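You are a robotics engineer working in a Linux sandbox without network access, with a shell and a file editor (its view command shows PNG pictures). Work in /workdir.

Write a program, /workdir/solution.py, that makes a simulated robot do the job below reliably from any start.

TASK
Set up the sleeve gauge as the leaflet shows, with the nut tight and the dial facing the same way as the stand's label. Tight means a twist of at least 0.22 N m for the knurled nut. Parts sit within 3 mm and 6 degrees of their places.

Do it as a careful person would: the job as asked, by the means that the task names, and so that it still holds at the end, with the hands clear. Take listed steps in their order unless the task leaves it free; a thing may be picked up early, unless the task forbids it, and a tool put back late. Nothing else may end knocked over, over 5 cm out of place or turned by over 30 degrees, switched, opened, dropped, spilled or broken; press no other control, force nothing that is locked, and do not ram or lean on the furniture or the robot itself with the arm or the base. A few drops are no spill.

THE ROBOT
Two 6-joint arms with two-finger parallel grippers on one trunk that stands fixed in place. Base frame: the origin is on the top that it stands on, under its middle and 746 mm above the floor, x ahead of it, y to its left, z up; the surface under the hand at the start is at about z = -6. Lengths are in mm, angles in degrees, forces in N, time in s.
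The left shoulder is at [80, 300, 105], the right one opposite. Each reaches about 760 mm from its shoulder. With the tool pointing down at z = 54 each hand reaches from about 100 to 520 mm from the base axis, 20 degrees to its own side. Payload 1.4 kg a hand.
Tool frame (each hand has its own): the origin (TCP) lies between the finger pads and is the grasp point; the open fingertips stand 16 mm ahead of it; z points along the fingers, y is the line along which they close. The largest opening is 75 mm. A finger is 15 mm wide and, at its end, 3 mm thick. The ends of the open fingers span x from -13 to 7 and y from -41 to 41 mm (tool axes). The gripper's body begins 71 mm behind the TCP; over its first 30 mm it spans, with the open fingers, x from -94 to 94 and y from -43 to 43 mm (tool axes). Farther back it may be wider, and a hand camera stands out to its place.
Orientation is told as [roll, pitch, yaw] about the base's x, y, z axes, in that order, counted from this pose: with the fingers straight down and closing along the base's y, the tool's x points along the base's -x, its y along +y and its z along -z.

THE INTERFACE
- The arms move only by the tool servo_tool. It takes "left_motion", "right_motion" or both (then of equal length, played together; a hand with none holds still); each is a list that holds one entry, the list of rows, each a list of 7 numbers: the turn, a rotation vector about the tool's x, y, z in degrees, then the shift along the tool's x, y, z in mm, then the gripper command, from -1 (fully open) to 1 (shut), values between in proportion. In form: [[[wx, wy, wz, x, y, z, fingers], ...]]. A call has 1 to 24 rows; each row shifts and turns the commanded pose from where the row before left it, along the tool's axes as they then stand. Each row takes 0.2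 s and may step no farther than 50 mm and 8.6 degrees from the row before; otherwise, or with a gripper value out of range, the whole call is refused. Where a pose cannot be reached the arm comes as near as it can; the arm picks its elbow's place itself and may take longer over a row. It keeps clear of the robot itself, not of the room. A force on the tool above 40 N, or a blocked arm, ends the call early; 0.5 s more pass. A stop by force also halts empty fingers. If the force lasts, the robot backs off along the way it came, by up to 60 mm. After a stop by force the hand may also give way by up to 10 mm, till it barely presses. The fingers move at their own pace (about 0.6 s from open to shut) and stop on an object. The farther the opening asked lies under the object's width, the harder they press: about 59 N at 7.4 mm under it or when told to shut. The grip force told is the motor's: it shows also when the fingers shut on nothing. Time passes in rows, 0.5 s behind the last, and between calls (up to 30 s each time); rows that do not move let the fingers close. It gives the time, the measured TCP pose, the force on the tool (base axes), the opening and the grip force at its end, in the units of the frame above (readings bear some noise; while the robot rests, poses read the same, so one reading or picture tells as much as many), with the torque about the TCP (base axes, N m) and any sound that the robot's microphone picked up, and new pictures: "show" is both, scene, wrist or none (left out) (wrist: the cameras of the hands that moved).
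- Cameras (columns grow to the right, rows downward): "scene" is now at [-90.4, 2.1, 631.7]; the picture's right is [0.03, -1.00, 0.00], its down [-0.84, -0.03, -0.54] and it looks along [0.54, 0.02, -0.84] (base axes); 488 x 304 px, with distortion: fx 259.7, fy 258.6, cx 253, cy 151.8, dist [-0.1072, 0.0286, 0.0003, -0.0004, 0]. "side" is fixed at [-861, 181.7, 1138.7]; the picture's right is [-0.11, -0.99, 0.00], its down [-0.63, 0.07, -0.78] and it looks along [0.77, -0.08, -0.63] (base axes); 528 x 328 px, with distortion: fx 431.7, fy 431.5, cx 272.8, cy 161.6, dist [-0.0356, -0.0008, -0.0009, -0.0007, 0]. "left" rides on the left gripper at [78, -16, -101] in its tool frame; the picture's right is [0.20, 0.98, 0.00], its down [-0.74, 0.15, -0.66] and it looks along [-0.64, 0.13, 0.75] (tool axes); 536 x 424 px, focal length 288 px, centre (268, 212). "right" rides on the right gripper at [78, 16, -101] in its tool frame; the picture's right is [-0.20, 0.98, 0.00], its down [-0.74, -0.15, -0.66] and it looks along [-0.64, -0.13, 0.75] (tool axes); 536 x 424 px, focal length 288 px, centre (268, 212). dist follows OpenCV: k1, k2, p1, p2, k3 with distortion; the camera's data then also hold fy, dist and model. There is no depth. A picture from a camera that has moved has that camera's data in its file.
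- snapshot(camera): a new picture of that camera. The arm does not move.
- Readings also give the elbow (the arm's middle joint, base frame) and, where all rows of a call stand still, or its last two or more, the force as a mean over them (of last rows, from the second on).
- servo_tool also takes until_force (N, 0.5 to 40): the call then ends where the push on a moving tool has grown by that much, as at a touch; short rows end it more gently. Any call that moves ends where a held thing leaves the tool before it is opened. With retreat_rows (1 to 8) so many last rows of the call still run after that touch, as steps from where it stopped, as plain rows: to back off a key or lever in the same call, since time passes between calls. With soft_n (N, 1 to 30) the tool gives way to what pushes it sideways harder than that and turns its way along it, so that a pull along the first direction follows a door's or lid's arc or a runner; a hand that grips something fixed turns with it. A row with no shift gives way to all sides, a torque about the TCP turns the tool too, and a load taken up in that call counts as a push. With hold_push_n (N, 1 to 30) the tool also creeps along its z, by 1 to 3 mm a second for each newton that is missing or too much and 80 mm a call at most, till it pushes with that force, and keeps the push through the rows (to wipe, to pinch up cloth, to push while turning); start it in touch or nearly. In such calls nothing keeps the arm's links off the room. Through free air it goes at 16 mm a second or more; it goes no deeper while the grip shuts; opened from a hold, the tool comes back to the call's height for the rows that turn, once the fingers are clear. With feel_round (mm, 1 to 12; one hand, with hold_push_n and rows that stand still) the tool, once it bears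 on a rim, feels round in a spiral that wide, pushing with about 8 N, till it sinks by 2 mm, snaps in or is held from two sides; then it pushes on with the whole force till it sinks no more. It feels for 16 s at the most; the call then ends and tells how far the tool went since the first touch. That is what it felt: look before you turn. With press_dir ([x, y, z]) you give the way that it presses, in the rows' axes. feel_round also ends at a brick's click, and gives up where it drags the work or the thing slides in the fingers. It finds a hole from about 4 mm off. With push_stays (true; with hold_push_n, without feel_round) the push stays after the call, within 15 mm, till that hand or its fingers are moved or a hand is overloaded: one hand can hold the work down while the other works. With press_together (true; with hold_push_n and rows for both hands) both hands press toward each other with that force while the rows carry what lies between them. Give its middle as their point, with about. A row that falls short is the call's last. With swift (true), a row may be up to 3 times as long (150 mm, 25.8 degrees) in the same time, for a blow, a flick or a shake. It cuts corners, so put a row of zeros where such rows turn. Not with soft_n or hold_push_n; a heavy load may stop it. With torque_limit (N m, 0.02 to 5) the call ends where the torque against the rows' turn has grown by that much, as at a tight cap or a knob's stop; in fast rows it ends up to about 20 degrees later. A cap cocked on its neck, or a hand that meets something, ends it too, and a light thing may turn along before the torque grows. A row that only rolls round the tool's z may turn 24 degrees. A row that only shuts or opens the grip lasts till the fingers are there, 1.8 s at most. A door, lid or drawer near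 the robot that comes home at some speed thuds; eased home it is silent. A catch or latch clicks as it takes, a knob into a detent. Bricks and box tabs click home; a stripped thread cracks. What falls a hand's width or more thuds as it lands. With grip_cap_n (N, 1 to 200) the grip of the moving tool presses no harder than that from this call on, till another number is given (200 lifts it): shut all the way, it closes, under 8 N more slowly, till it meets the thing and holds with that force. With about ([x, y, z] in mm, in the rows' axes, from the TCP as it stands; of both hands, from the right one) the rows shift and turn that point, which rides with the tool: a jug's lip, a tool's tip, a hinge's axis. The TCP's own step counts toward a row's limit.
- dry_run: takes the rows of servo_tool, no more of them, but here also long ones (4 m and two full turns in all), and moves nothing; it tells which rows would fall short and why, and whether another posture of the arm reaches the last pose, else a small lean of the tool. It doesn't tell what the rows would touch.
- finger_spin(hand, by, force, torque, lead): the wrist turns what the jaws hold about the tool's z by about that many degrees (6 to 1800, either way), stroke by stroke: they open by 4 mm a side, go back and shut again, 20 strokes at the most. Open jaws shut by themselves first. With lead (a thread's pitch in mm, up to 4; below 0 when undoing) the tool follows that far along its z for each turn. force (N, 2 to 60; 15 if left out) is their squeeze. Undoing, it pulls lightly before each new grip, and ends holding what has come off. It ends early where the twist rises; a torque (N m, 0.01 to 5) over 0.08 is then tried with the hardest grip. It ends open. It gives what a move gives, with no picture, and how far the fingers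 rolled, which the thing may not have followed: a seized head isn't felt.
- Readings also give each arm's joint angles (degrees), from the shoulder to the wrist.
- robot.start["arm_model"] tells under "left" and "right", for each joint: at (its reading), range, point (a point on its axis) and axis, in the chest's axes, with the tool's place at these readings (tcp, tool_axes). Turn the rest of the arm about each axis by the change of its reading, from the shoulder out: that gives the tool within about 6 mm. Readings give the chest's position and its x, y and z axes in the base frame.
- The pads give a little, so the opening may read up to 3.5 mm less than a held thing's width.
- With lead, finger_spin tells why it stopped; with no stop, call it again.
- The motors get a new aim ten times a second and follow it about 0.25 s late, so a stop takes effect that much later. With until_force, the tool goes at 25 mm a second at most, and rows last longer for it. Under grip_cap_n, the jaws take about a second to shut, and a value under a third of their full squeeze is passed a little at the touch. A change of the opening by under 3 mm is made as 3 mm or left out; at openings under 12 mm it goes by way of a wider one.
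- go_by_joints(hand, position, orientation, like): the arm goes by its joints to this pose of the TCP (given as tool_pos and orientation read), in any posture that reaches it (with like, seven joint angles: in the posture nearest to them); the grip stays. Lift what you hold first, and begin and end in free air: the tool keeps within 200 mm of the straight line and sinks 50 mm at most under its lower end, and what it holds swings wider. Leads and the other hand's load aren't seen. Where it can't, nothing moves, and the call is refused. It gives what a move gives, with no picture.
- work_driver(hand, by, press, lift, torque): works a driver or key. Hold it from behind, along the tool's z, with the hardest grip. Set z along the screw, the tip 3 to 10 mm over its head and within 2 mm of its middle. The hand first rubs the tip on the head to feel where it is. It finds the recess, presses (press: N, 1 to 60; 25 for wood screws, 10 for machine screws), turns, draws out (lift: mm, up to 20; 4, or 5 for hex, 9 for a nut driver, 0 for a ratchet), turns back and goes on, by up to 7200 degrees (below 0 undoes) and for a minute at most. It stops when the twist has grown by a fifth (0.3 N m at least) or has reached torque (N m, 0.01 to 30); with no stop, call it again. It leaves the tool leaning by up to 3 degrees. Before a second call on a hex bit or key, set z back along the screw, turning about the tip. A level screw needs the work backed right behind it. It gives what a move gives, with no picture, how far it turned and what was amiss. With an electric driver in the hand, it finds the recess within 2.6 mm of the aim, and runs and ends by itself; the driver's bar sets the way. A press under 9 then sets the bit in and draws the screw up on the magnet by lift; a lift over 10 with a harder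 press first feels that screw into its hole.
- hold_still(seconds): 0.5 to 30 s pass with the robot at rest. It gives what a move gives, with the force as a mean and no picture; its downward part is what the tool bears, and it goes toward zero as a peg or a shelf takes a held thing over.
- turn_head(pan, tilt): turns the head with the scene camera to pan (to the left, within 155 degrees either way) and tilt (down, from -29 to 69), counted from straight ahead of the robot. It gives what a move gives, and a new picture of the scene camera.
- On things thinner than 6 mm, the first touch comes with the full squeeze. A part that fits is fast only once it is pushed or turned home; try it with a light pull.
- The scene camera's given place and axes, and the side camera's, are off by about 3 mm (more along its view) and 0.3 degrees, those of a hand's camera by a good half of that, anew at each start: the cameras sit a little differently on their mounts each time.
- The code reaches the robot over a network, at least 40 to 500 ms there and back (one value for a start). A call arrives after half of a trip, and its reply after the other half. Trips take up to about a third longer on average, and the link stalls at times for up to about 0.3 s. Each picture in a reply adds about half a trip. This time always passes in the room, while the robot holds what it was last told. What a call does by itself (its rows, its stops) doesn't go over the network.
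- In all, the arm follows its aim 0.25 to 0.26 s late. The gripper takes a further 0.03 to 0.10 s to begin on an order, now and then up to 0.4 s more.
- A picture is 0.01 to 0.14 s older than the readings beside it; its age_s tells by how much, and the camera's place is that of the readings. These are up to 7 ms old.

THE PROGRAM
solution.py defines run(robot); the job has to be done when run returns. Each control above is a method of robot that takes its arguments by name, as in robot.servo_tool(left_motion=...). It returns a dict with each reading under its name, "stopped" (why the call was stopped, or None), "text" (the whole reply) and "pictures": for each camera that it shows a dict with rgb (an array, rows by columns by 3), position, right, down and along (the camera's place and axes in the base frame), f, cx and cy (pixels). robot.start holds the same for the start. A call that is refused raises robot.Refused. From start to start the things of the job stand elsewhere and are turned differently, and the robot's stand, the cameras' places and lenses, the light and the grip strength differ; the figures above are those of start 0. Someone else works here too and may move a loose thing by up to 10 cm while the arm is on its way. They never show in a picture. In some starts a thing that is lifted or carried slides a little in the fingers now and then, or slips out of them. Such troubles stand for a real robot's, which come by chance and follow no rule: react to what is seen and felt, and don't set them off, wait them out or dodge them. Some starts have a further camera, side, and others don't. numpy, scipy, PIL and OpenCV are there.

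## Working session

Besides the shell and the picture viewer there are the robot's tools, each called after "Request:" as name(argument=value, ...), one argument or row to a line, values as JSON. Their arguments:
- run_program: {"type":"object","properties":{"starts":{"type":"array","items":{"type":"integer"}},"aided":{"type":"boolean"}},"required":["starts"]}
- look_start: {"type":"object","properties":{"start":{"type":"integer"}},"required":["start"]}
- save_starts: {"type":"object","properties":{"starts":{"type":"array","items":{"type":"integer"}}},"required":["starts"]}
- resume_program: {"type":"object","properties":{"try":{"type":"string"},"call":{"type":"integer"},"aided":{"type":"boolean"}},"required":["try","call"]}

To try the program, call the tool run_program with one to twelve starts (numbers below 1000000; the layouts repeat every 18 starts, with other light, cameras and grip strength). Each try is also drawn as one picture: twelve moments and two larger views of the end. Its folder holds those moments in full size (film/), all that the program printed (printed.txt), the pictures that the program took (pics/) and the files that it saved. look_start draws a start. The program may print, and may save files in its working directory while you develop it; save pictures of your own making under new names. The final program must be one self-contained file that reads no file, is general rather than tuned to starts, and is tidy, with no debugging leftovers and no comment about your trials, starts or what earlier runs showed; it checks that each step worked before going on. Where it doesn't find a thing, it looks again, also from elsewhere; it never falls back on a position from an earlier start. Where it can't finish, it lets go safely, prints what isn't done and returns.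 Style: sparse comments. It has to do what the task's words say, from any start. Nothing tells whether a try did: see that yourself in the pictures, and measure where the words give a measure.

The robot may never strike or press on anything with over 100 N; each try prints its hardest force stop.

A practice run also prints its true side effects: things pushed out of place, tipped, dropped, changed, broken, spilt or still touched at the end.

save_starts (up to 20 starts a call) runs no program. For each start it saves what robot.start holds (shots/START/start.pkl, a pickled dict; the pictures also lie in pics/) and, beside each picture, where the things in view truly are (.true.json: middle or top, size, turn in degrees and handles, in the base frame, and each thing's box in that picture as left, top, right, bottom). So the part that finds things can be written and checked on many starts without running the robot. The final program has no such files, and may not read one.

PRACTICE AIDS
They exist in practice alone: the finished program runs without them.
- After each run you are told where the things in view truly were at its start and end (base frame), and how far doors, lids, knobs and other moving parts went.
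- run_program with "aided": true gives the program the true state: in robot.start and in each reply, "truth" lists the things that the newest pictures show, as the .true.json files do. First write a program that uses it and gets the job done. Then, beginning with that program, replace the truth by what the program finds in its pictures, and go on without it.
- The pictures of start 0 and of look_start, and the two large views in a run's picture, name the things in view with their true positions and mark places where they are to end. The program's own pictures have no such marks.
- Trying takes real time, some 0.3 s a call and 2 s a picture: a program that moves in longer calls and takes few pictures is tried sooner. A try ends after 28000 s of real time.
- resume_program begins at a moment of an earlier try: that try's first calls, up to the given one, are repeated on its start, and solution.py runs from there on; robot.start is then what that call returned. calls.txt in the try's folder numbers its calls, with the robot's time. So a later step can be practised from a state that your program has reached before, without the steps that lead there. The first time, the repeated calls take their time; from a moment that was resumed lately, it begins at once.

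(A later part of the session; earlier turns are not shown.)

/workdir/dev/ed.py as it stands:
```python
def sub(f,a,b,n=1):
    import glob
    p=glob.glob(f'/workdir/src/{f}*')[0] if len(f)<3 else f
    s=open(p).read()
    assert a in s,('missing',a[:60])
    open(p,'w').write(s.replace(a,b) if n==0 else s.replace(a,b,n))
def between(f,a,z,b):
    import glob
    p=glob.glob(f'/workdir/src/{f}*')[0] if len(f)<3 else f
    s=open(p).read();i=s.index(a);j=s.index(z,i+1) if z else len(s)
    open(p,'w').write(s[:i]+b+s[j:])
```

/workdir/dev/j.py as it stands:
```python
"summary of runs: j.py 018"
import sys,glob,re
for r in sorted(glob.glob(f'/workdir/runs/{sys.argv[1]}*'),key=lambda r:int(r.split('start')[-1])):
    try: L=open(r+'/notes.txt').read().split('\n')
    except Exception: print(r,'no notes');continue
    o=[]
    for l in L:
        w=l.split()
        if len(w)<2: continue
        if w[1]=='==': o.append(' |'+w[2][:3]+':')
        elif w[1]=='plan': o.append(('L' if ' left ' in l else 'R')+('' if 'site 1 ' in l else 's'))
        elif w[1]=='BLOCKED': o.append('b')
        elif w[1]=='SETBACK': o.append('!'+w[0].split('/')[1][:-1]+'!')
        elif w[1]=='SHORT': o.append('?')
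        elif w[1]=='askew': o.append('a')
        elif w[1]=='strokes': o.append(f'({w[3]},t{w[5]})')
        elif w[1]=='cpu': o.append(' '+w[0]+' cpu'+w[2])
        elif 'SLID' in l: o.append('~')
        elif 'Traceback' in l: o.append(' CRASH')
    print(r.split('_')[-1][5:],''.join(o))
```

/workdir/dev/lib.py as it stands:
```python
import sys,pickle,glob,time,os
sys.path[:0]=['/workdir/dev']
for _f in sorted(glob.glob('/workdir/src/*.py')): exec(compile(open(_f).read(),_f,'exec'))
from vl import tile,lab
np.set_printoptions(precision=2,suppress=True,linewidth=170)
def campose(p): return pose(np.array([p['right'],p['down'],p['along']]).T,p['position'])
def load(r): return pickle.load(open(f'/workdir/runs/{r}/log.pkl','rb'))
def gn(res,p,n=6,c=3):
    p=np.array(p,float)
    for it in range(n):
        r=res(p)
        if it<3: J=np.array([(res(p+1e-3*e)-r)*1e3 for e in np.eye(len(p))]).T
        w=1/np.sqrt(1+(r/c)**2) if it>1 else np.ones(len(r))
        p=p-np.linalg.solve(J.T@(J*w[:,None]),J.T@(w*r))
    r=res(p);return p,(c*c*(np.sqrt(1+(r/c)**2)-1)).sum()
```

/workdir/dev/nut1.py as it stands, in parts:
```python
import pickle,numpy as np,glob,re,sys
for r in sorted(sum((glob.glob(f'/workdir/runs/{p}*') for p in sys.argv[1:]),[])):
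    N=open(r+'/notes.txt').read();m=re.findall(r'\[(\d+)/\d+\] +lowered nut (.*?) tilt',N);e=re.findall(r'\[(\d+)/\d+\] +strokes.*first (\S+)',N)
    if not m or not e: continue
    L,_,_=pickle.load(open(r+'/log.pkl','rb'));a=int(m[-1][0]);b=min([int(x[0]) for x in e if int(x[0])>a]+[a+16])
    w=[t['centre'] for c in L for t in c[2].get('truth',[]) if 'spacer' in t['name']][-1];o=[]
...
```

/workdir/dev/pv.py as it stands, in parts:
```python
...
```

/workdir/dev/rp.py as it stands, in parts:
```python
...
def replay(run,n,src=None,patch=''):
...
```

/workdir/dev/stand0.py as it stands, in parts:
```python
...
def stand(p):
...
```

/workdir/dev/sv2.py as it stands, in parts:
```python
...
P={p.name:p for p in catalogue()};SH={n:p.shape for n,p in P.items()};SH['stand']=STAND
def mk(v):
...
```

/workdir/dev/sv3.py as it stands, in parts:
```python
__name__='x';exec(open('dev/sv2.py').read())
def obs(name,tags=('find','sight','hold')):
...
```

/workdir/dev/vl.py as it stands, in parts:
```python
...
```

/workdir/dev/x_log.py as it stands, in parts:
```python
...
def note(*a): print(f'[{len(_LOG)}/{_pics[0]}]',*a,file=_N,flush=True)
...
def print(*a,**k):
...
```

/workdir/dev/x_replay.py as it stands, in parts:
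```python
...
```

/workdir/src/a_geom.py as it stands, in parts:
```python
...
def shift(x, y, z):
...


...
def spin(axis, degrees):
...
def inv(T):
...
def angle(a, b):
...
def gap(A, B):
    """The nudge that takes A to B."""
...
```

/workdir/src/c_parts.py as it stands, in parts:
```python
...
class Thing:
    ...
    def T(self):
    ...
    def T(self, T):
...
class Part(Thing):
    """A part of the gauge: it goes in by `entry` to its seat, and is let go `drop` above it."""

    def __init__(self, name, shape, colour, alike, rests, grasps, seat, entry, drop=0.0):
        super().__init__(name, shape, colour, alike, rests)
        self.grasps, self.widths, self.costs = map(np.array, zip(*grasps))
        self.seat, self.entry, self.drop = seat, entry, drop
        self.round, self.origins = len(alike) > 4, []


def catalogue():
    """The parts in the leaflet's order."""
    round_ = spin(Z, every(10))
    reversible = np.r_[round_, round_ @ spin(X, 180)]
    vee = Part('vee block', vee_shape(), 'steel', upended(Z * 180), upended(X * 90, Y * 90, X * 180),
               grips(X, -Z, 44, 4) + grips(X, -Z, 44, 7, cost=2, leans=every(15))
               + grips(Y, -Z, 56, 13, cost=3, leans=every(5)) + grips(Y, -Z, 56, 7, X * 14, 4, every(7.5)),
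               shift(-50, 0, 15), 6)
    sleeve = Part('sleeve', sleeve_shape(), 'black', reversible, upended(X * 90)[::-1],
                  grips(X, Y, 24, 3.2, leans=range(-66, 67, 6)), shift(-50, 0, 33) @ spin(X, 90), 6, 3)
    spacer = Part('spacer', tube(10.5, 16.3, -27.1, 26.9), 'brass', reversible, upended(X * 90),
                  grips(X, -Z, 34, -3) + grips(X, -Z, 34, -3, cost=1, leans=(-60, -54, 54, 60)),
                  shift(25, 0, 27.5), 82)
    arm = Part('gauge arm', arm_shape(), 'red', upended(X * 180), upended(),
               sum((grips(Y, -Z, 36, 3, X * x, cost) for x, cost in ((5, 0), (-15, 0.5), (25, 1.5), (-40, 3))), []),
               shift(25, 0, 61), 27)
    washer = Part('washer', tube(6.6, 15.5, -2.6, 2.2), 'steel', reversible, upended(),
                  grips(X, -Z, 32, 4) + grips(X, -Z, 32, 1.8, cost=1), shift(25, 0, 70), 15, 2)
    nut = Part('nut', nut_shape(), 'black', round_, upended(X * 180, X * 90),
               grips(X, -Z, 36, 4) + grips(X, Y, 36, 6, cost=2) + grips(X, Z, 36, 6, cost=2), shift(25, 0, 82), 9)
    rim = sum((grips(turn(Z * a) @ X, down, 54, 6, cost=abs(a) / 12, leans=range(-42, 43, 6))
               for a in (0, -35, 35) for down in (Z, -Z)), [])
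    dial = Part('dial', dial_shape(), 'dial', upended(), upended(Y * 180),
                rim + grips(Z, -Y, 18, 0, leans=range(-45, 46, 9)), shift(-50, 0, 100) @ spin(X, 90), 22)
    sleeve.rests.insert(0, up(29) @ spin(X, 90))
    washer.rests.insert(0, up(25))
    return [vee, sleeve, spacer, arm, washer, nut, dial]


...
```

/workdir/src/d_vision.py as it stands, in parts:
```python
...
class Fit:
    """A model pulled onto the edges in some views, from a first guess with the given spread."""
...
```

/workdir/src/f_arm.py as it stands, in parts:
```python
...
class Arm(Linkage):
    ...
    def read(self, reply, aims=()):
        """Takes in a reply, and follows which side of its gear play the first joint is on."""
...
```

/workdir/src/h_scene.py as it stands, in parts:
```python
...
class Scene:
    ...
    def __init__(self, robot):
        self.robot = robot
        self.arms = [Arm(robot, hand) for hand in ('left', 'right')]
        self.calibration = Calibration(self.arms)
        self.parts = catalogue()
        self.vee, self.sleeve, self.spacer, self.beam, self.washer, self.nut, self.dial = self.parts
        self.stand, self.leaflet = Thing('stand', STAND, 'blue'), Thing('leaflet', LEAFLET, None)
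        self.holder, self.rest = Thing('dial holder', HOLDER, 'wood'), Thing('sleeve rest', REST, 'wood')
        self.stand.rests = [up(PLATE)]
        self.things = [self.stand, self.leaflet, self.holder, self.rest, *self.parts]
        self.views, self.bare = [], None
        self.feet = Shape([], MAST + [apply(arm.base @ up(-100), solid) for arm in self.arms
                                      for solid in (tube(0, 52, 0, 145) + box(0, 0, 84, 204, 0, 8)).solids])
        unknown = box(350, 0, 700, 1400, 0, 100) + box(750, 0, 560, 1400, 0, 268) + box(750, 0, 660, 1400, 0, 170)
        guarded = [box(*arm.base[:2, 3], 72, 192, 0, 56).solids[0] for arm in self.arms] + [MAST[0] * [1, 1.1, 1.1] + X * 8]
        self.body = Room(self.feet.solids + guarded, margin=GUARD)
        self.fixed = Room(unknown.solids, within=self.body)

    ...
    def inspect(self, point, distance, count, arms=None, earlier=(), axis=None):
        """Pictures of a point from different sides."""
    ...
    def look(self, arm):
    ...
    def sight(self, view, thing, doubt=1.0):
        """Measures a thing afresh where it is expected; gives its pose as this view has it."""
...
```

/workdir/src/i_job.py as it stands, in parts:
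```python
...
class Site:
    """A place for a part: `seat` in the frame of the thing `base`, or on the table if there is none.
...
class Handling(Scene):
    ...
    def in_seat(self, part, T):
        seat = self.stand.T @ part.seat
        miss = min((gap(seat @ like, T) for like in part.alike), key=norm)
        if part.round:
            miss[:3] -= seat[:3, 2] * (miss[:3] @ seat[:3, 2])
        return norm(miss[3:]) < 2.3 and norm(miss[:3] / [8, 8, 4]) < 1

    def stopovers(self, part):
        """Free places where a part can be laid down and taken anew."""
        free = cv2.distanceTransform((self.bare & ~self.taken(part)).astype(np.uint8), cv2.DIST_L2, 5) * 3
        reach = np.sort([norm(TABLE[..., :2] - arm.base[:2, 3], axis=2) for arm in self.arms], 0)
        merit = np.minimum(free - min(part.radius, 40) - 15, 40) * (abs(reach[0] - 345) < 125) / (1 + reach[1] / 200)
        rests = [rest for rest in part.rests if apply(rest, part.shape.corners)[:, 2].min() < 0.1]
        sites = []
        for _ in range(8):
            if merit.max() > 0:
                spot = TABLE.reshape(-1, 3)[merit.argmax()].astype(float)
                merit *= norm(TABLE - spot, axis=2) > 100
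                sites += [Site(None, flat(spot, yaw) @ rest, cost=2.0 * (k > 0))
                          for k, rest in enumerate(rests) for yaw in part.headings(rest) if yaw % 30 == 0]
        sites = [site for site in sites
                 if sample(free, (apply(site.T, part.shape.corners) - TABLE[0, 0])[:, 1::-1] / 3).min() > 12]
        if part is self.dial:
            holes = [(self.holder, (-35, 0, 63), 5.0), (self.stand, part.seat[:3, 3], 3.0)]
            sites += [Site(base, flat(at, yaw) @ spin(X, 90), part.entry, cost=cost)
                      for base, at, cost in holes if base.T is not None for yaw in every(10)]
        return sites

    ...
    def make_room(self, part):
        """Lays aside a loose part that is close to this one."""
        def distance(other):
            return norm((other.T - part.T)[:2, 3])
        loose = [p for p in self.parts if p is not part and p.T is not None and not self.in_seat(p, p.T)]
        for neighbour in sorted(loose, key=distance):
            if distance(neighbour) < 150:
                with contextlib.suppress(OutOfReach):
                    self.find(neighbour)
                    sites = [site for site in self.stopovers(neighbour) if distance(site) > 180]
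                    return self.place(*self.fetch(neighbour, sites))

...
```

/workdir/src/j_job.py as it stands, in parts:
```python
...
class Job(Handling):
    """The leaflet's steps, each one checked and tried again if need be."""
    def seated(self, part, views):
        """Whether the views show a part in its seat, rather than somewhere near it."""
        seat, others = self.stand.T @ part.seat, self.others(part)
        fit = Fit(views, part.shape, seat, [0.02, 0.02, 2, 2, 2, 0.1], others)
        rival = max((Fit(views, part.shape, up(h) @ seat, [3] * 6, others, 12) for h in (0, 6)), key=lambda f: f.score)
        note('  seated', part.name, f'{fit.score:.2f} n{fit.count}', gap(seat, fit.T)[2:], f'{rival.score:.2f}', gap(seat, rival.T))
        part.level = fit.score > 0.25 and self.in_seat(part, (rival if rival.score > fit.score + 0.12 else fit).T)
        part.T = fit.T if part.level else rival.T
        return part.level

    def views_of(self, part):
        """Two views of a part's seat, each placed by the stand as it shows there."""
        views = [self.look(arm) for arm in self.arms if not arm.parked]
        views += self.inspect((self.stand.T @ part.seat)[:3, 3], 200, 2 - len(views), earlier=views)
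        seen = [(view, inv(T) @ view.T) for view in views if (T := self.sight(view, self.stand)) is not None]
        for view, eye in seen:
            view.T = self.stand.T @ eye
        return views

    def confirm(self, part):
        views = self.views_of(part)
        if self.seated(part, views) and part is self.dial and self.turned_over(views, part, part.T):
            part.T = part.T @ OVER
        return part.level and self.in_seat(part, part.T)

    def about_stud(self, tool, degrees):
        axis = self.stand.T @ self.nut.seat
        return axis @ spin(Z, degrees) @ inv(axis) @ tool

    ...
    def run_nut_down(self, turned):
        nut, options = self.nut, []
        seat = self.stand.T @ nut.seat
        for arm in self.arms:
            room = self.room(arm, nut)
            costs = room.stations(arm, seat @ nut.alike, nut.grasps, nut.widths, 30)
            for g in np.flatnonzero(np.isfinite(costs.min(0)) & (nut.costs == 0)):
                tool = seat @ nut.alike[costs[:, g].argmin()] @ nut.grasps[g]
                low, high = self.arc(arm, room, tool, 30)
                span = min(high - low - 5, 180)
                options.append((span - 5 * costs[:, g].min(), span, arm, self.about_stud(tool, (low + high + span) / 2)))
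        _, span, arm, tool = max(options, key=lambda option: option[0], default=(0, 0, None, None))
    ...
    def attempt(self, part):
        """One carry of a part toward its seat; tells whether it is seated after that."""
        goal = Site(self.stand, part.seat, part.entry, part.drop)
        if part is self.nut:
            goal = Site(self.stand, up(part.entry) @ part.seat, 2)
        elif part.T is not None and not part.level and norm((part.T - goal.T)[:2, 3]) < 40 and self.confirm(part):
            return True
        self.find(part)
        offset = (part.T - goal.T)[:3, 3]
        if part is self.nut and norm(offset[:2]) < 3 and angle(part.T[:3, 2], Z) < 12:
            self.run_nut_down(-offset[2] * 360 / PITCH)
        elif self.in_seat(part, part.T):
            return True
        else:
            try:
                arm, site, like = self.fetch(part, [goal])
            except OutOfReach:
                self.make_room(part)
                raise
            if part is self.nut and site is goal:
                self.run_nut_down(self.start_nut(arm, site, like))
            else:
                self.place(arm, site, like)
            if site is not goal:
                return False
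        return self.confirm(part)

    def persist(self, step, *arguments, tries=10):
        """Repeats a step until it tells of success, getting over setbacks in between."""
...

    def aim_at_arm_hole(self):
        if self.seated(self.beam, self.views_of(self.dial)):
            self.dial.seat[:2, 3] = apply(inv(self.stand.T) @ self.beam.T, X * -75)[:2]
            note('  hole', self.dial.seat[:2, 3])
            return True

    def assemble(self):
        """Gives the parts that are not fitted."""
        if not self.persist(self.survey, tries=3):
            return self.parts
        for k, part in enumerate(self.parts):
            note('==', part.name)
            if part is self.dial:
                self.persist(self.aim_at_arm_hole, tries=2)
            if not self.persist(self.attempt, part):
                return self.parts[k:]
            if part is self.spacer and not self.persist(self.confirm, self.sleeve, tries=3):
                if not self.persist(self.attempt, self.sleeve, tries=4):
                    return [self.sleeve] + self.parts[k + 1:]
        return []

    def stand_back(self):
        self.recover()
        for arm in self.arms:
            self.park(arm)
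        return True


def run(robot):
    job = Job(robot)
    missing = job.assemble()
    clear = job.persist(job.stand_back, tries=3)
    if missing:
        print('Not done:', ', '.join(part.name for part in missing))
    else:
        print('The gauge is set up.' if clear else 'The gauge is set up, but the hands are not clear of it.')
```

Request:
run_program(
  starts=[18,19,20,21,22,24],
  aided=true,
)

```text
start 18: the program ran to its end; ended at 1309 s after 871 calls; force stops 0; side effects: none; picture: runs/025_start18/film.png
truly, at the start (base frame, mm): vee block middle [450.0, 109.0, 14.0], turned 19.0 degrees; test sleeve middle [322.0, 353.0, 28.0], turned -45.0 degrees; brass spacer middle [315.0, 273.0, 26.0], turned -175.0 degrees; gauge arm middle [178.0, -161.0, 5.0], turned 176.0 degrees; thick washer middle [454.0, -256.0, 24.0], turned -74.0 degrees; dial gauge middle [592.0, -152.0, 8.0], turned 57.0 degrees; knurled nut middle [201.0, 28.0, 8.0], turned -16.0 degrees; sleeve rest middle [322.0, 353.0, 10.0], turned -45.0 degrees; dial holder middle [443.0, -218.0, 14.0], turned -74.0 degrees; leaflet middle [633.0, 154.0, 131.0], turned -75.0 degrees
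truly, at the end (base frame, mm): vee block middle [294.0, 110.0, 36.0], turned 100.0 degrees; test sleeve middle [295.0, 110.0, 53.0], turned -80.0 degrees; brass spacer middle [307.0, 37.0, 48.0], turned 134.0 degrees; gauge arm middle [306.0, 49.0, 82.0], turned -81.0 degrees; dial gauge middle [295.0, 111.0, 111.0], turned -82.0 degrees; knurled nut middle [307.0, 37.0, 103.0], turned 44.0 degrees; sleeve rest middle [322.0, 353.0, 10.0], turned -45.0 degrees; dial holder middle [443.0, -218.0, 14.0], turned -74.0 degrees
The gauge is set up.

start 19: the program ran to its end; ended at 1420 s after 861 calls; force stops 0; side effects: none; picture: runs/025_start19/film.png
truly, at the start (base frame, mm): vee block middle [151.0, -7.0, 14.0], turned 123.0 degrees; test sleeve middle [260.0, 383.0, 28.0], turned -95.0 degrees; brass spacer middle [280.0, 213.0, 26.0], turned -66.0 degrees; gauge arm middle [144.0, -155.0, 5.0], turned 109.0 degrees; thick washer middle [355.0, -251.0, 24.0], turned -95.0 degrees; dial gauge middle [426.0, 20.0, 8.0], turned 89.0 degrees; knurled nut middle [432.0, 141.0, 8.0], turned 36.0 degrees; dial holder middle [358.0, -211.0, 14.0], turned -95.0 degrees; sleeve rest middle [260.0, 383.0, 10.0], turned -95.0 degrees; leaflet middle [622.0, 92.0, 131.0], turned -89.0 degrees
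truly, at the end (base frame, mm): vee block middle [248.0, 115.0, 36.0], turned 99.0 degrees; test sleeve middle [249.0, 115.0, 53.0], turned -81.0 degrees; brass spacer middle [260.0, 40.0, 48.0], turned -102.0 degrees; gauge arm middle [259.0, 52.0, 82.0], turned -82.0 degrees; thick washer middle [260.0, 40.0, 91.0], turned -72.0 degrees; dial gauge middle [250.0, 114.0, 111.0], turned -81.0 degrees; knurled nut middle [260.0, 40.0, 103.0], turned 67.0 degrees; sleeve rest middle [260.0, 383.0, 10.0], turned -95.0 degrees; dial holder middle [358.0, -211.0, 14.0], turned -95.0 degrees
The gauge is set up.

start 20: the program ran to its end; ended at 1267 s after 723 calls; force stops 0; side effects: none; picture: runs/025_start20/film.png
truly, at the start (base frame, mm): vee block middle [275.0, 216.0, 5.0], turned 164.0 degrees; test sleeve middle [373.0, 306.0, 19.0], turned -113.0 degrees; brass spacer middle [188.0, 154.0, 18.0], turned 86.0 degrees; gauge arm middle [259.0, -311.0, -4.0], turned -35.0 degrees; thick washer middle [446.0, -147.0, 15.0], turned -55.0 degrees; dial gauge middle [109.0, 84.0, -1.0], turned 123.0 degrees; knurled nut middle [392.0, 120.0, -1.0], turned 49.0 degrees; sleeve rest middle [373.0, 306.0, 1.0], turned -113.0 degrees; dial holder middle [423.0, -114.0, 5.0], turned -55.0 degrees; leaflet middle [642.0, 121.0, 123.0], turned -73.0 degrees
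truly, at the end (base frame, mm): vee block middle [271.0, 80.0, 27.0], turned 103.0 degrees; test sleeve middle [271.0, 80.0, 45.0], turned -77.0 degrees; brass spacer middle [288.0, 7.0, 40.0], turned 125.0 degrees; gauge arm middle [286.0, 19.0, 73.0], turned -77.0 degrees; thick washer middle [289.0, 6.0, 82.0], turned 46.0 degrees; dial gauge middle [272.0, 80.0, 103.0], turned -77.0 degrees; knurled nut middle [289.0, 7.0, 94.0], turned 83.0 degrees; sleeve rest middle [373.0, 305.0, 1.0], turned -113.0 degrees; dial holder middle [423.0, -114.0, 5.0], turned -55.0 degrees
The gauge is set up.

start 21: the program ran to its end; ended at 1238 s after 738 calls; force stops 0; side effects: none; picture: runs/025_start21/film.png
truly, at the start (base frame, mm): vee block middle [533.0, 299.0, 12.0], turned -2.0 degrees; test sleeve middle [346.0, 218.0, 26.0], turned -136.0 degrees; brass spacer middle [467.0, -49.0, 25.0], turned 49.0 degrees; gauge arm middle [229.0, -332.0, 3.0], turned 17.0 degrees; thick washer middle [375.0, -241.0, 22.0], turned -108.0 degrees; dial gauge middle [427.0, 69.0, 6.0], turned -148.0 degrees; knurled nut middle [179.0, 127.0, 6.0], turned -15.0 degrees; sleeve rest middle [346.0, 218.0, 8.0], turned -136.0 degrees; dial holder middle [387.0, -203.0, 12.0], turned -108.0 degrees; leaflet middle [619.0, -142.0, 130.0], turned -109.0 degrees
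truly, at the end (base frame, mm): vee block middle [303.0, 41.0, 34.0], turned 78.0 degrees; test sleeve middle [304.0, 40.0, 52.0], turned -102.0 degrees; brass spacer middle [287.0, -32.0, 47.0], turned 74.0 degrees; gauge arm middle [290.0, -21.0, 80.0], turned -102.0 degrees; dial gauge middle [303.0, 40.0, 110.0], turned -103.0 degrees; knurled nut middle [287.0, -33.0, 101.0], turned 4.0 degrees; sleeve rest middle [347.0, 218.0, 8.0], turned -136.0 degrees; dial holder middle [386.0, -203.0, 12.0], turned -108.0 degrees; leaflet middle [619.0, -142.0, 130.0], turned -109.0 degrees
The gauge is set up.

start 22: the program ran to its end; ended at 1320 s after 760 calls; force stops 0; side effects: none; picture: runs/025_start22/film.png
truly, at the start (base frame, mm): vee block middle [307.0, 212.0, 6.0], turned 96.0 degrees; test sleeve middle [205.0, 177.0, 19.0], turned -86.0 degrees; brass spacer middle [354.0, 22.0, 18.0], turned -65.0 degrees; gauge arm middle [111.0, -89.0, -3.0], turned -91.0 degrees; thick washer middle [459.0, -284.0, 16.0], turned -90.0 degrees; dial gauge middle [272.0, -189.0, 0.0], turned 62.0 degrees; knurled nut middle [315.0, -313.0, 0.0], turned -142.0 degrees; dial holder middle [459.0, -244.0, 6.0], turned -90.0 degrees; leaflet middle [543.0, 157.0, 123.0], turned -61.0 degrees; sleeve rest middle [205.0, 177.0, 2.0], turned -86.0 degrees
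truly, at the end (base frame, mm): vee block middle [231.0, 23.0, 28.0], turned -77.0 degrees; test sleeve middle [231.0, 23.0, 45.0], turned 103.0 degrees; brass spacer middle [248.0, -49.0, 40.0], turned -69.0 degrees; gauge arm middle [245.0, -37.0, 74.0], turned -78.0 degrees; thick washer middle [248.0, -49.0, 82.0], turned 69.0 degrees; dial gauge middle [232.0, 24.0, 103.0], turned -76.0 degrees; knurled nut middle [248.0, -49.0, 94.0], turned -45.0 degrees; sleeve rest middle [205.0, 178.0, 2.0], turned -86.0 degrees; dial holder middle [458.0, -244.0, 6.0], turned -91.0 degrees; leaflet middle [543.0, 157.0, 123.0], turned -61.0 degrees
The gauge is set up.

start 24: the program ran to its end; ended at 1174 s after 810 calls; force stops 0; side effects: none; picture: runs/025_start24/film.png
truly, at the start (base frame, mm): vee block middle [263.0, 185.0, 12.0], turned 1.0 degrees; test sleeve middle [421.0, 267.0, 26.0], turned -113.0 degrees; brass spacer middle [395.0, 139.0, 24.0], turned 1.0 degrees; gauge arm middle [447.0, -100.0, 3.0], turned -58.0 degrees; thick washer middle [354.0, -257.0, 22.0], turned -81.0 degrees; dial gauge middle [114.0, 69.0, 6.0], turned 27.0 degrees; knurled nut middle [161.0, -20.0, 6.0], turned 86.0 degrees; sleeve rest middle [421.0, 267.0, 8.0], turned -113.0 degrees; dial holder middle [347.0, -217.0, 12.0], turned -81.0 degrees; leaflet middle [646.0, -9.0, 129.0], turned -69.0 degrees
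truly, at the end (base frame, mm): vee block middle [278.0, 63.0, 34.0], turned 102.0 degrees; test sleeve middle [278.0, 63.0, 51.0], turned -78.0 degrees; brass spacer middle [293.0, -11.0, 46.0], turned -18.0 degrees; gauge arm middle [291.0, 1.0, 80.0], turned -79.0 degrees; thick washer middle [293.0, -11.0, 89.0], turned -14.0 degrees; dial gauge middle [280.0, 62.0, 109.0], turned -79.0 degrees; knurled nut middle [293.0, -11.0, 101.0], turned 154.0 degrees; dial holder middle [347.0, -217.0, 12.0], turned -82.0 degrees; sleeve rest middle [421.0, 268.0, 8.0], turned -113.0 degrees
The gauge is set up.
```

```bash
cd /workdir && python dev/j.py 025; for r in runs/025*; do echo "-- $r"; dev/n ${r#runs/} | grep -E "SETBACK|pull|tight" | cut -c1-100; done
```

```text
18  |vee:L |sle:L |spa:L |gau:R |was:Ra |nut:L~(160,t12.0)?!78!a(160,t12.0) |dia:RsLR [871/101] cpu77
19  |vee:L!24!aL |sle:L |spa:L |gau:RsL |was:R |nut:L(180,t12.0) |dia:LsL!92!aL [861/107] cpu142
20  |vee:L |sle:L |spa:L |gau:R |was:R |nut:L(180,t12.0) |dia:LsL [723/88] cpu63
21  |vee:L |sle:L |spa:R |gau:RsR |was:R |nut:R(180,t12.0) |dia:R [738/88] cpu60
22  |vee:L |sle:L |spa:R |gau:R |was:R |nut:R!68!R(180,t6.0) |dia:RsL [760/99] cpu70
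24  |vee:L |sle:L |spa:L |gau:R |was:R |nut:L(170,t6.0) |dia:Lbbb [810/102] cpu60
-- runs/025_start18
[439/74] pull 130 5.6 [0.4 -0.8 -1.2] [-0.2 -1.6 5.6]
[469/76] pull 130 4.3 [-1.7 1.5 -2.9] [-2.7 0.2 4.6]
[498/78] pull 130 1.2 [0.1 -1.4 -3.4] [0.4 -1.2 -0.7]
[714/78] tight after 1820.2253845823232
[715/78] SETBACK the left arm fell short
[753/83] tight after 1842.9486073367393
-- runs/025_start19
[97/24] SETBACK the left arm stopped in row 5 (left hand): the held thing left the tool; the command
[493/79] pull 150 0.4 [-2.8 2.3 -8.6] [-1.5 0 -0.8]
[694/79] tight after 1812.7912363878347
[776/92] SETBACK the left arm stopped in row 8 (left hand): the held thing left the tool; the comman
-- runs/025_start20
[404/69] pull 150 1.6 [4.2 -5.3 -3.] [-1 -1 -0.3]
[605/69] tight after 1827.144686257484
-- runs/025_start21
[432/74] pull 155 0.4 [-2.8 -0.9 -6.6] [-0.3 -1.7 -1.2]
[656/74] tight after 1811.7660892030292
-- runs/025_start22
[373/68] SETBACK the nut has been moved
[447/80] pull 155 0.9 [2.5 2.1 -3.5] [0.3 0.2 -0.3]
[640/80] tight after 1827.8165537990117
-- runs/025_start24
[448/83] pull 130 1.1 [1.4 -0.8 -2.2] [-0.5 -0.7 0.]
[670/83] tight after 1849.9293430358434
```

```bash
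cd /workdir && for r in runs/02[45]*; do echo -n "${r#runs/} "; dev/n ${r#runs/} | grep -E "hole|seated dial" | cut -d' ' -f2- | sed 's/\] 0\..*/]/' | tr '\n' ' '; echo; done; dev/n 025_start24 | sed -n '/== dial/,$p' | grep -v votes | cut -c1-110; dev/n 025_start18 | grep -A3 "tight after 1820" | cut -c1-250
```

```text
024_start12 hole [-50 -0.3] seated dial 0.57 n446 [-0.8 0.1 -1.1 0.] 
024_start16 hole [-50.2 -0.2] seated dial 0.50 n392 [-0.7 -0.1 0.2 0.] 
024_start17 hole [-49.8 0.9] seated dial 0.54 n443 [0.8 0.2 -1.3 -0.1] 
024_start5 hole [-50 -0.4] seated dial 0.54 n440 [-0.9 -0.7 -0.5 -0.3] 
024_start8 hole [-50 -0.3] seated dial 0.46 n357 [0.1 -0.4 -0.7 0.] 
024_start9 hole [-50.2 0.6] seated dial 0.39 n394 [-0.2 0.4 -0.1 -0.1] 
025_start18 hole [-50.5 1.2] seated dial 0.47 n449 [-1.6 -0.3 -1 0.8] 
025_start19 hole [-49.9 0.4] seated dial 0.35 n401 [-0.3 0.3 -0.6 -0.1] 
025_start20 hole [-50 1.3] seated dial 0.32 n384 [-0.4 -0.4 -0.6 -0.1] 
025_start21 hole [-49.8 0.3] seated dial 0.50 n401 [-0.8 0.1 0.4 -0.1] 
025_start22 hole [-50.2 0.1] seated dial 0.33 n380 [0.1 0.5 -0.2 -0.1] 
025_start24 hole [-49.9 1.2] seated dial 0.39 n399 [-1.2 0 -0.5 0.] 
[677/85] == dial
[682/87] sight stand 0.75 n263 [0 0 0.1 -0.5 0.4 0.] 
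[682/87] sight stand 0.68 n322 [0.1 0 0 0.9 -0.1 0.2] 
[682/87] seated gauge arm 0.68 n490 [-0.5 0.5 0 0.3] 0.74 [0.7 -2 -0.5 0.6 -0.1 0.9]
[682/87] hole [-49.9 1.2]
[690/89] plan dial left grasp 34 site 1 cost 13.2 pick 1.4 put 7.8
[700/90] sight dial 0.56 n292 [0.1 -0.2 -1.1 0.3 1.6 0.3] 
[702/91] sight dial 0.53 n297 [-0.1 -0.3 -1.7 -0.1 0.5 -0.] 
[705/91] grasp miss [0.5 -0.2 0.2 0.3 -0.3 -0.7] tilt 18.0
[706/91] width 52.9
[711/92] hold dial 0.54 n222 [0.1 0 0.4 0.6 0.2 -0.]
[711/92] sight stand 0.57 n65 [0 -0.1 0 -0.3 0.7 0.5] 
[711/92] off [0.3 2.1 0.9 1.4 3.9 0.4]
[718/93] hold dial 0.51 n222 [0 0 0.1 0.1 0 -0.1]
[718/93] sight stand 0.57 n61 [0 -0.1 -0.2 0.5 0.5 0.8] 
[718/93] off [0.2 0.3 -0.1 -1.1 -0.6 1.8]
[730/93] lowered dial 14.2 [2.2 -0.4 14.2] tilt 75.0
[730/93] BLOCKED
[732/94] hold dial 0.51 n233 [-0.2 -1.3 0.1 0.2 0 -0.5]
[732/94] sight stand 0.52 n55 [0 0 0.3 1 0.1 0.5] 
[732/94] off [1.3 -0.4 -0.7 -0.7 -1 -6.6]
[739/95] hold dial 0.54 n229 [0 -0.4 -0.1 0.1 0 -0.3]
[739/95] sight stand 0.56 n60 [0 0 0 0.2 -0.3 0.4] 
[739/95] off [-0.6 0.8 -0.8 0.2 1.2 2.5]
[751/95] lowered dial 14.4 [2.5 -0.1 14.4] tilt 75.0
[751/95] BLOCKED
[753/96] hold dial 0.54 n226 [0 -1.5 0.3 0.2 0 -0.4]
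[753/96] sight stand 0.61 n59 [0 0 0.1 -0.4 -0.1 0.4] 
[753/96] off [0.3 0.7 -1 -0.5 1 -5.8]
[760/97] hold dial 0.56 n227 [0.1 -0.3 0.1 0 0 0.1]
[760/97] sight stand 0.61 n59 [0 0 0.2 0 0.1 0.3] 
[760/97] off [0 0.2 -0.9 -0.6 -0.4 2.4]
[772/97] lowered dial 15.1 [1.5 -0.6 15.1] tilt 76.0
[772/97] BLOCKED
[774/98] hold dial 0.56 n229 [-0.1 -1.1 0.1 0 0 -0.1]
[774/98] sight stand 0.60 n62 [0 0 0.2 0 0.2 0.5] 
[774/98] off [-0.4 0.6 -1.1 0.7 0.1 -5.1]
[781/99] hold dial 0.56 n229 [0 -0.3 0.1 -0.1 0 0.1]
[781/99] sight stand 0.55 n49 [0 0 0.3 -0.1 0.6 -0.1] 
[781/99] off [0.4 1.2 -1.1 0.8 -0.3 1.2]
[794/99] lowered dial 0.5 [0 -0.8 0.5] tilt 77.0
[802/101] sight stand 0.52 n54 [0 0 0.3 0.2 0.2 -0.] 
[802/101] sight stand 0.72 n337 [0 0 0 0.2 0.1 -0.4] 
[802/101] seated dial 0.39 n399 [-1.2 0 -0.5 0.] 0.46 [1 3.1 -0.9 -1 -0.5 0.4]
[810/102] cpu 60
[714/78] tight after 1820.2253845823232
[715/78] SHORT ['left hand out of reach, approached as far as the arm can: row 6 (row 6: joint 4 at its end (1 is at the shoulder); short by 7.0 mm an
[715/78] SETBACK the left arm fell short
[728/81] askew nut [306.6 35.4 104.1] [0 0 1.] 0.4629710091066133 (np.float64(0.568338137762088), np.float64(0.568338137762088))
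```

```bash
cd /workdir && python dev/pv.py 025_start24 2 1 93 99; grep -A14 "^\[718/93\].*off" runs/025_start24/notes.txt | sed 's/  */ /g' | cut -c1-100
```

```text
[718/93] off [ 0.2 0.3 -0.1 -1.1 -0.6 1.8]
[725/93] ~ level 21.5 [-0.8 0.5 17.8] [0.6 0.2 0.5] [-0.1 0.9 -0.1]
[726/93] ~ level 16.8 [-0.3 -1. 15.3] [-0.4 -0.1 0.7] [-3. 1.8 2.4]
[727/93] ~ level 14.3 [ 0.4 -0.6 15.4] [ 0.5 -0.7 0.4] [-1.1 1.5 0.2]
[728/93] ~ level 11.8 [ 0.4 -1.1 15.1] [ 0.4 -0.6 0.4] [-2.3 2.1 3.4]
[729/93] ~ level 9.3 [ 2.2 -0.6 14.5] [ 1.3 -1.9 -0.5] [-3.1 -1.6 3.2]
[730/93] ~ level 6.8 [ 2.2 -0.4 14.2] [ 0.7 -2.2 -0.2] [-2.3 2.8 5.2]
[730/93] lowered dial 14.2 [ 2.2 -0.4 14.2] tilt 75.0
[730/93] BLOCKED
[732/94] hold dial 0.51 n233 [-0.2 -1.3 0.1 0.2 -0. -0.5]
[732/94] sight stand 0.52 n55 [-0. -0. 0.3 1. 0.1 0.5] 
[732/94] off [ 1.3 -0.4 -0.7 -0.7 -1. -6.6]
[739/95] hold dial 0.54 n229 [ 0. -0.4 -0.1 0.1 -0. -0.3]
[739/95] sight stand 0.56 n60 [-0. -0. -0. 0.2 -0.3 0.4] 
[739/95] off [-0.6 0.8 -0.8 0.2 1.2 2.5]
```

View /workdir/v/a.png

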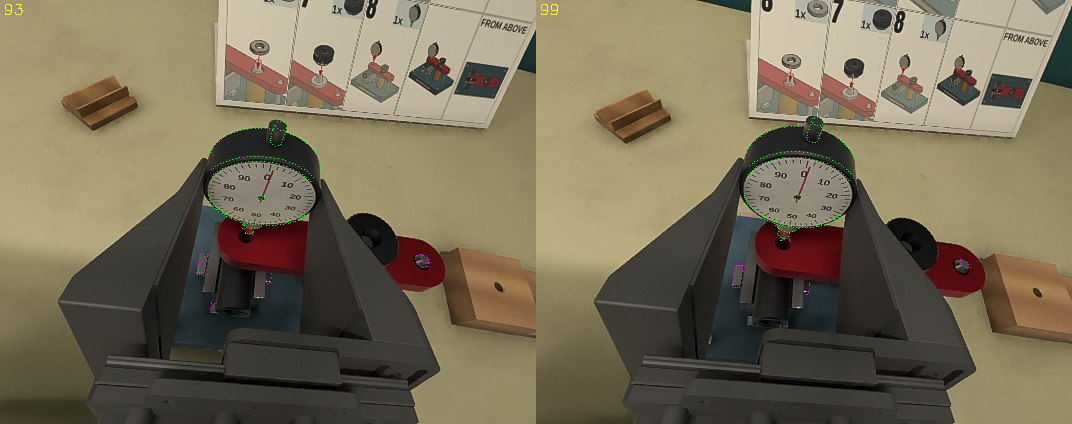

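```bash
cd /workdir && cat > /tmp/e.py <<'EOF'
import sys;sys.path.insert(0,'dev')
from ed import *
sub('c','''    """A part of the gauge: it goes in by `entry` to its seat, and is let go `drop` above it."""''','''    """A part of the gauge: it goes in by `entry` to its seat on `base`, and is let go `drop` above it."""''')
sub('c','''        self.round, self.origins = len(alike) > 4, []
''','''        self.round, self.base, self.origins = len(alike) > 4, None, []

    @property
    def home(self):
        return self.base.T @ self.seat
''')
sub('c',"shift(-50, 0, 100) @ spin(X, 90)","shift(-75, 0, 39) @ spin(X, 90)")
sub('h','''        self.things = [''','''        for part in self.parts:
            part.base = self.beam if part is self.dial else self.stand
        self.things = [''')
sub('i',"seat = self.stand.T @ part.seat","seat = part.home")
sub('i',"(self.stand, part.seat[:3, 3], 3.0)]","(self.beam, part.seat[:3, 3], 3.0)][:1 + (self.beam in self.fitted)]")
sub('i',"p.T is not None and not self.in_seat(p, p.T)]","p.T is not None and p not in self.fitted]")
sub('h',"self.views, self.bare = [], None","self.views, self.fitted, self.bare = [], [], None")
sub('j',"seat, others = self.stand.T @ part.seat,","seat, others = part.home,")
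between('j',"    def views_of","    def confirm",'''    def views_of(self, part):
        """Two views of a part's seat, each placed by the part's base as it shows there."""
        views = [self.look(arm) for arm in self.arms if not arm.parked]
        views += self.inspect(part.home[:3, 3], 200, 2 - len(views), earlier=views)
        seen = [(view, inv(T) @ view.T) for view in views if (T := self.sight(view, part.base)) is not None]
        for view, eye in seen:
            view.T = part.base.T @ eye
        return views

''')
sub('j',"axis = self.stand.T @ self.nut.seat","axis = self.nut.home")
sub('j',"        nut, options = self.nut, []\n        seat = self.stand.T @ nut.seat\n","        nut, seat, options = self.nut, self.nut.home, []\n")
sub('j',"goal = Site(self.stand, part.seat, part.entry, part.drop)","goal = Site(part.base, part.seat, part.entry, part.drop)")
between('j',"    def aim_at_arm_hole","    def stand_back",'''    def assemble(self):
        if not self.persist(self.survey, tries=3):
            return
        for part in self.parts:
            note('==', part.name)
            if part is self.beam and not self.persist(self.confirm, self.sleeve, tries=3):
                if not self.persist(self.attempt, self.sleeve, tries=4):
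                    return self.fitted.remove(self.sleeve)
            if part is self.dial:
                self.persist(self.confirm, self.beam, tries=2)
            if not self.persist(self.attempt, part):
                return
            self.fitted.append(part)

''')
sub('j',"    missing = job.assemble()\n","    job.assemble()\n")
sub('j',"    if missing:\n        print('Not done:', ', '.join(part.name for part in missing))","    if missing := [part.name for part in job.parts if part not in job.fitted]:\n        print('Not done:', ', '.join(missing))")
EOF
python /tmp/e.py; grep -n "stand.T @" src/*.py; python dev/nut1.py 025_start18 | cut -c1-400 | head -20; dev/n 025_start18 | sed -n '/== nut/,/strokes/p' | cut -c1-100
```

```text
025_start18 -0.1 [-0. 0.9 -0.1] 2,-1,15t3F-1 1,0,15t3F-2 *0,0,11t3F-1 0,0,9t0F0 0,0,9t0F0 0,0,9t0F-1 0,0,9t0F0 0,0,9t0F-3 0,0,9t0F3 0,0,9t0F-3 0,0,9t0F1 0,0,9t0F4 0,0,9t0F1 0,0,9t0F-7 0,0,9t0F-9 0,0,9t0F-3 0,0,9t0F-5 0,0,9t0F0 0,0,9t0F-0
[380/67] == nut
[390/70] votes nut [0 0.6 2.]
[390/70] plan nut left grasp 6 site 1 cost 4.8 pick 0.5 put 0.3
[400/71] sight nut 0.58 n127 [0 0 -0.1 0.2 -0.2 -0.3] 
[402/72] sight nut 0.59 n139 [0.3 0.2 0 0.6 -0.8 -0.7] 
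[407/72] grasp miss [0 0 0 0.2 -0.6 -0.3] tilt 12.0
[408/72] width 34.4
[412/73] hold nut 0.58 n100 [0.1 1.4 0 -1.4 0.3 0.4]
[412/73] sight stand 0.55 n302 [-0.1 0 0 1.1 0.3 -0.5] 
[412/73] off [-0.3 1.1 -0.8 -2.8 0.1 23.6]
[419/74] hold nut 0.56 n99 [0 1 0 -0.1 0.1 0.4]
[419/74] sight stand 0.56 n338 [-0.1 -0.1 0.1 0.3 0.1 0.1] 
[419/74] off [0.2 1.3 0.1 0.4 0.5 1.1]
[427/74] lowered nut -0.2 [0.2 0.2 -0.2] tilt 13.0
[439/74] pull 130 5.6 [0.4 -0.8 -1.2] [-0.2 -1.6 5.6]
[444/75] hold nut 0.57 n98 [0 -1.5 0 0.4 0.1 0.3]
[444/75] sight stand 0.56 n334 [0 0 0 0.5 0.3 -0.3] 
[444/75] off [0.1 -0.1 -0.8 -3.5 -0.9 21.4]
[451/76] hold nut 0.51 n98 [-0.1 -0.9 0 0.2 0 -0.3]
[451/76] sight stand 0.57 n346 [-0.2 -0.1 0 -0.1 -0.6 0.3] 
[451/76] off [0.6 0.2 0 0.3 1.1 3.3]
[458/76] lowered nut 0.5 [-0.7 0.7 0.5] tilt 11.0
[469/76] pull 130 4.3 [-1.7 1.5 -2.9] [-2.7 0.2 4.6]
[474/77] hold nut 0.48 n97 [-0.2 -2.3 0 0 -0.1 -1.4] SLID 0.57 [-0.8 -8.9 0 -1.1 0.1 0.1]
[474/77] sight stand 0.52 n327 [-0.1 0 0 0.7 0.3 -0.4] 
[474/77] off [3.1 -7.4 -1.1 -3 -1.2 21.3]
[478/78] hold nut 0.56 n99 [-0.4 -0.1 0 0 0 -0.]
[478/78] sight stand 0.55 n351 [0.2 -0.5 0.1 0.9 -0.1 -0.1] 
[478/78] off [-0.4 0 0 0.4 1 4.2]
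[485/78] lowered nut -0.1 [0 0.9 -0.1] tilt 3.0
[498/78] pull 130 1.2 [0.1 -1.4 -3.4] [0.4 -1.2 -0.7]
[501/78] strokes left 160 tilt 12.0 first 130
```

```bash
cd /workdir && cat dev/nut1.py; python - <<'EOF'
import pickle,numpy as np
L,st,_=pickle.load(open('/workdir/runs/025_start18/log.pkl','rb'))
def nut(r):
    for t in r.get('truth',[]):
        if 'nut' in t['name']: return t
print(nut(L[430][2]))
for i in list(range(425,440))+list(range(456,470)):
    t=nut(L[i][2]);print(i,{k:v for k,v in t.items() if k not in('name','size','box','handles')}.values() if t else None,L[i][2]['left_force'][2])
EOF
```

```text
import pickle,numpy as np,glob,re,sys
for r in sorted(sum((glob.glob(f'/workdir/runs/{p}*') for p in sys.argv[1:]),[])):
    N=open(r+'/notes.txt').read();m=re.findall(r'\[(\d+)/\d+\] +lowered nut (.*?) tilt',N);e=re.findall(r'\[(\d+)/\d+\] +strokes.*first (\S+)',N)
    if not m or not e: continue
    L,_,_=pickle.load(open(r+'/log.pkl','rb'));a=int(m[-1][0]);b=min([int(x[0]) for x in e if int(x[0])>a]+[a+16])
    w=[t['centre'] for c in L for t in c[2].get('truth',[]) if 'spacer' in t['name']][-1];o=[]
    for i in range(a-3,b):
        t=[t for t in L[i][2].get('truth',[]) if 'nut' in t['name']]
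        if t and L[i][0]!='dry_run':
            h='left' if 'left_motion' in L[i][1] else 'right'
            o.append(('*' if i==a-1 else '')+','.join(str(int(v)) for v in np.array(t[0]['centre'])-w-[0,0,54])+f"t{t[0]['tilt']}F{L[i][2][h+'_force'][2]:.0f}")
    print(r[14:],re.sub(' +',' ',m[-1][1]),' '.join(o))
{'name': 'knurled nut', 'centre': [307.0, 37.0, 112.0], 'size': [36.0, 36.0, 18.0], 'yaw': 10.0, 'tilt': 6, 'foot_top_z': [101.0, 124.0]}
425 dict_values([[307.0, 36.0, 113.0], 68.0, 5, [102.0, 124.0]]) -0.6
426 dict_values([[307.0, 37.0, 112.0], 68.0, 5, [101.0, 124.0]]) 1.1
427 dict_values([[307.0, 37.0, 113.0], 54.0, 5, [101.0, 124.0]]) 4.0
428 dict_values([[307.0, 37.0, 113.0], 39.0, 6, [101.0, 124.0]]) 3.3
429 dict_values([[307.0, 37.0, 113.0], 25.0, 5, [101.0, 124.0]]) 0.3
430 dict_values([[307.0, 37.0, 112.0], 10.0, 6, [101.0, 124.0]]) 1.5
431 dict_values([[307.0, 37.0, 112.0], -4.0, 5, [101.0, 124.0]]) 4.3
432 dict_values([[307.0, 37.0, 112.0], -18.0, 5, [101.0, 124.0]]) 3.0
433 dict_values([[307.0, 37.0, 112.0], -33.0, 5, [101.0, 124.0]]) 3.6
434 dict_values([[307.0, 37.0, 112.0], -47.0, 5, [101.0, 124.0]]) 2.0
435 dict_values([[307.0, 37.0, 112.0], -62.0, 5, [101.0, 124.0]]) 1.0
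436 dict_values([[307.0, 37.0, 112.0], -62.0, 5, [101.0, 124.0]]) -0.3
437 dict_values([[305.0, 40.0, 117.0], -62.0, 5, [106.0, 128.0]]) -3.2
438 dict_values([[307.0, 37.0, 117.0], -62.0, 5, [106.0, 129.0]]) -1.2
439 dict_values([[306.0, 38.0, 124.0], -62.0, 5, [113.0, 136.0]]) -1.0
456 dict_values([[308.0, 36.0, 117.0], 66.0, 12, [103.0, 131.0]]) -1.0
457 dict_values([[307.0, 37.0, 114.0], 66.0, 11, [100.0, 127.0]]) -2.4
458 dict_values([[308.0, 36.0, 114.0], 52.0, 12, [99.0, 128.0]]) 3.4
459 dict_values([[308.0, 35.0, 114.0], 38.0, 12, [99.0, 128.0]]) 2.5
460 dict_values([[307.0, 35.0, 114.0], 23.0, 12, [100.0, 128.0]]) 0.2
461 dict_values([[307.0, 35.0, 114.0], 9.0, 12, [99.0, 128.0]]) 6.2
462 dict_values([[306.0, 35.0, 114.0], -6.0, 12, [99.0, 128.0]]) 4.0
463 dict_values([[306.0, 35.0, 114.0], -20.0, 12, [99.0, 128.0]]) 6.0
464 dict_values([[305.0, 36.0, 114.0], -35.0, 12, [99.0, 128.0]]) 1.1
465 dict_values([[305.0, 36.0, 114.0], -49.0, 12, [100.0, 128.0]]) 1.6
466 dict_values([[305.0, 37.0, 114.0], -63.0, 12, [100.0, 128.0]]) 2.5
467 dict_values([[305.0, 37.0, 114.0], -63.0, 12, [100.0, 128.0]]) 2.0
468 dict_values([[305.0, 38.0, 118.0], -63.0, 12, [104.0, 132.0]]) -2.9
469 dict_values([[304.0, 38.0, 120.0], -63.0, 11, [107.0, 134.0]]) -2.2
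```

```bash
cd /workdir && cat > dev/hv.py <<'EOF'
"hv.py RUN: saves in-hand views with true tilt -> dev/hold/RUN.pkl"
import sys,os;sys.path.insert(0,'dev')
from rp import *
os.makedirs('dev/hold',exist_ok=True)
patch='''
_S=[]
_o3=Job.check_hold
def _s3(self,arm,view):
    v=view;t=[t for t in arm.reply.get('truth',[]) if arm.load.name.split()[-1] in t['name'] and 'rest' not in t['name'] and 'holder' not in t['name']]
    _S.append((arm.load.name,(v.n,v.rgb.astype(np.uint8),v.T.copy(),v.clear,v.f,v.centre),arm.tool,arm.hold,t[0].get('tilt',0) if t else None,{t.name:t.T for t in self.things}))
    _o3(self,arm,view)
Job.check_hold=_s3
'''
r=sys.argv[1]
G=replay(r,2000,patch=patch);G['pickle'].dump(G['_S'],open(f'dev/hold/{r}.pkl','wb'))
EOF
export OMP_NUM_THREADS=1; ls runs | grep -E "^02[45]_" | xargs -P2 -n1 python dev/hv.py > /dev/null; ls dev/hold; df -h /workdir | tail -1
```

```text
024_start12.pkl
024_start16.pkl
024_start17.pkl
024_start5.pkl
024_start8.pkl
024_start9.pkl
025_start18.pkl
025_start19.pkl
025_start20.pkl
025_start21.pkl
025_start22.pkl
025_start24.pkl
/dev/vda        252G  4.5G   77G   6% /
```

```bash
cd /workdir && cat > dev/hv2.py <<'EOF'
__name__='x';exec(open('dev/sv2.py').read())
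def holds(name):
    for f in sorted(glob.glob('dev/hold/*.pkl')):
        for s in pickle.load(open(f,'rb')):
            if s[0]==name: yield f[9:-4].replace('_start','.'),mk(s[1]),s[2],s[3],s[4],[(SH[k],T) for k,T in s[5].items() if k in SH and k!=name and T is not None]
if len(sys.argv)==2:
  name=sys.argv[1];p=P[name];last=None
  for r,v,tool,hold,tilt,O in holds(name):
    if r!=last: h0=hold;last=r;print('\n',r,end=' ')
    axes=np.kron(np.eye(2),tool[:3,:3]);firm,slid=(axes*np.square(s)@axes.T for s in ([.5,.6,.5,.7,.3,.7],[1,6,1,4,.4,4]))
    a,b=Fit([v],p.shape,tool@h0,firm,O,6),Fit([v],p.shape,tool@h0,slid,O,16);g=gap(h0,inv(tool)@b.T);ga=gap(h0,inv(tool)@a.T)
    print(f'| t{tilt} h0 {angle((tool@h0)[:3,2],Z):.0f} firm {ga[1]:.1f} {a.score:.2f} slid {angle(b.T[:3,2],Z):.0f} {g[1]:.0f},{g[3]:.1f},{g[5]:.1f} {b.score:.2f}',end=' ')
EOF
OMP_NUM_THREADS=1 python dev/hv2.py nut
```

```text
 024.12 | t1 h0 2 firm 0.6 0.68 slid 2 1,-0.5,0.9 0.68 | t1 h0 1 firm 0.7 0.68 slid 1 1,-0.3,0.8 0.69 
 024.16 | t0 h0 0 firm 0.9 0.69 slid 2 1,-1.5,0.4 0.70 | t1 h0 1 firm 0.9 0.70 slid 1 1,-1.3,0.3 0.70 
 024.17 | t1 h0 1 firm 1.1 0.52 slid 3 2,-0.6,-0.8 0.53 | t1 h0 2 firm 1.1 0.48 slid 1 2,-0.3,-1.3 0.49 
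 024.5 | t0 h0 1 firm 1.1 0.62 slid 2 2,-0.9,0.2 0.62 | t3 h0 1 firm 2.8 0.51 slid 4 4,-0.9,0.7 0.59 
 024.8 | t3 h0 0 firm 0.2 0.54 slid 0 -0,-0.2,3.8 0.56 | t3 h0 1 firm 0.3 0.57 slid 1 -0,-0.2,3.8 0.59 
 024.9 | t2 h0 2 firm 1.5 0.71 slid 3 2,-0.9,2.1 0.73 | t1 h0 1 firm 1.5 0.65 slid 1 2,-0.6,1.8 0.67 
 025.18 | t0 h0 1 firm 1.4 0.58 slid 3 2,-1.4,0.6 0.59 | t1 h0 1 firm 1.4 0.55 slid 3 2,-0.6,-0.5 0.57 | t4 h0 1 firm -0.8 0.58 slid 2 -2,-0.8,0.4 0.59 | t4 h0 1 firm -0.6 0.52 slid 1 -1,-0.2,-0.4 0.52 | t11 h0 1 firm -2.3 0.48 slid 8 -9,-1.3,-0.1 0.58 | t3 h0 8 firm -2.3 0.42 slid 0 -9,-1.0,-0.6 0.56 
 025.19 | t1 h0 1 firm 2.0 0.52 slid 4 3,-0.8,1.3 0.54 | t1 h0 1 firm 2.1 0.41 slid 2 3,-0.5,1.0 0.43 
 025.20 | t0 h0 0 firm 1.8 0.44 slid 3 2,-2.6,1.8 0.47 | t1 h0 1 firm 2.0 0.38 slid 2 3,-1.8,0.7 0.40 
 025.21 | t1 h0 1 firm 1.1 0.69 slid 2 1,-1.1,0.8 0.70 | t1 h0 1 firm 1.1 0.69 slid 1 2,-0.9,0.5 0.70 
 025.22 | t0 h0 0 firm 1.2 0.59 slid 2 2,-1.0,0.5 0.60 | t1 h0 1 firm 1.1 0.58 slid 1 2,-1.1,0.7 0.59 
 025.24 | t0 h0 0 firm 1.3 0.69 slid 2 2,-1.5,0.7 0.70 | t0 h0 1 firm 1.4 0.59 slid 2 2,-1.0,0.1 0.61 
```

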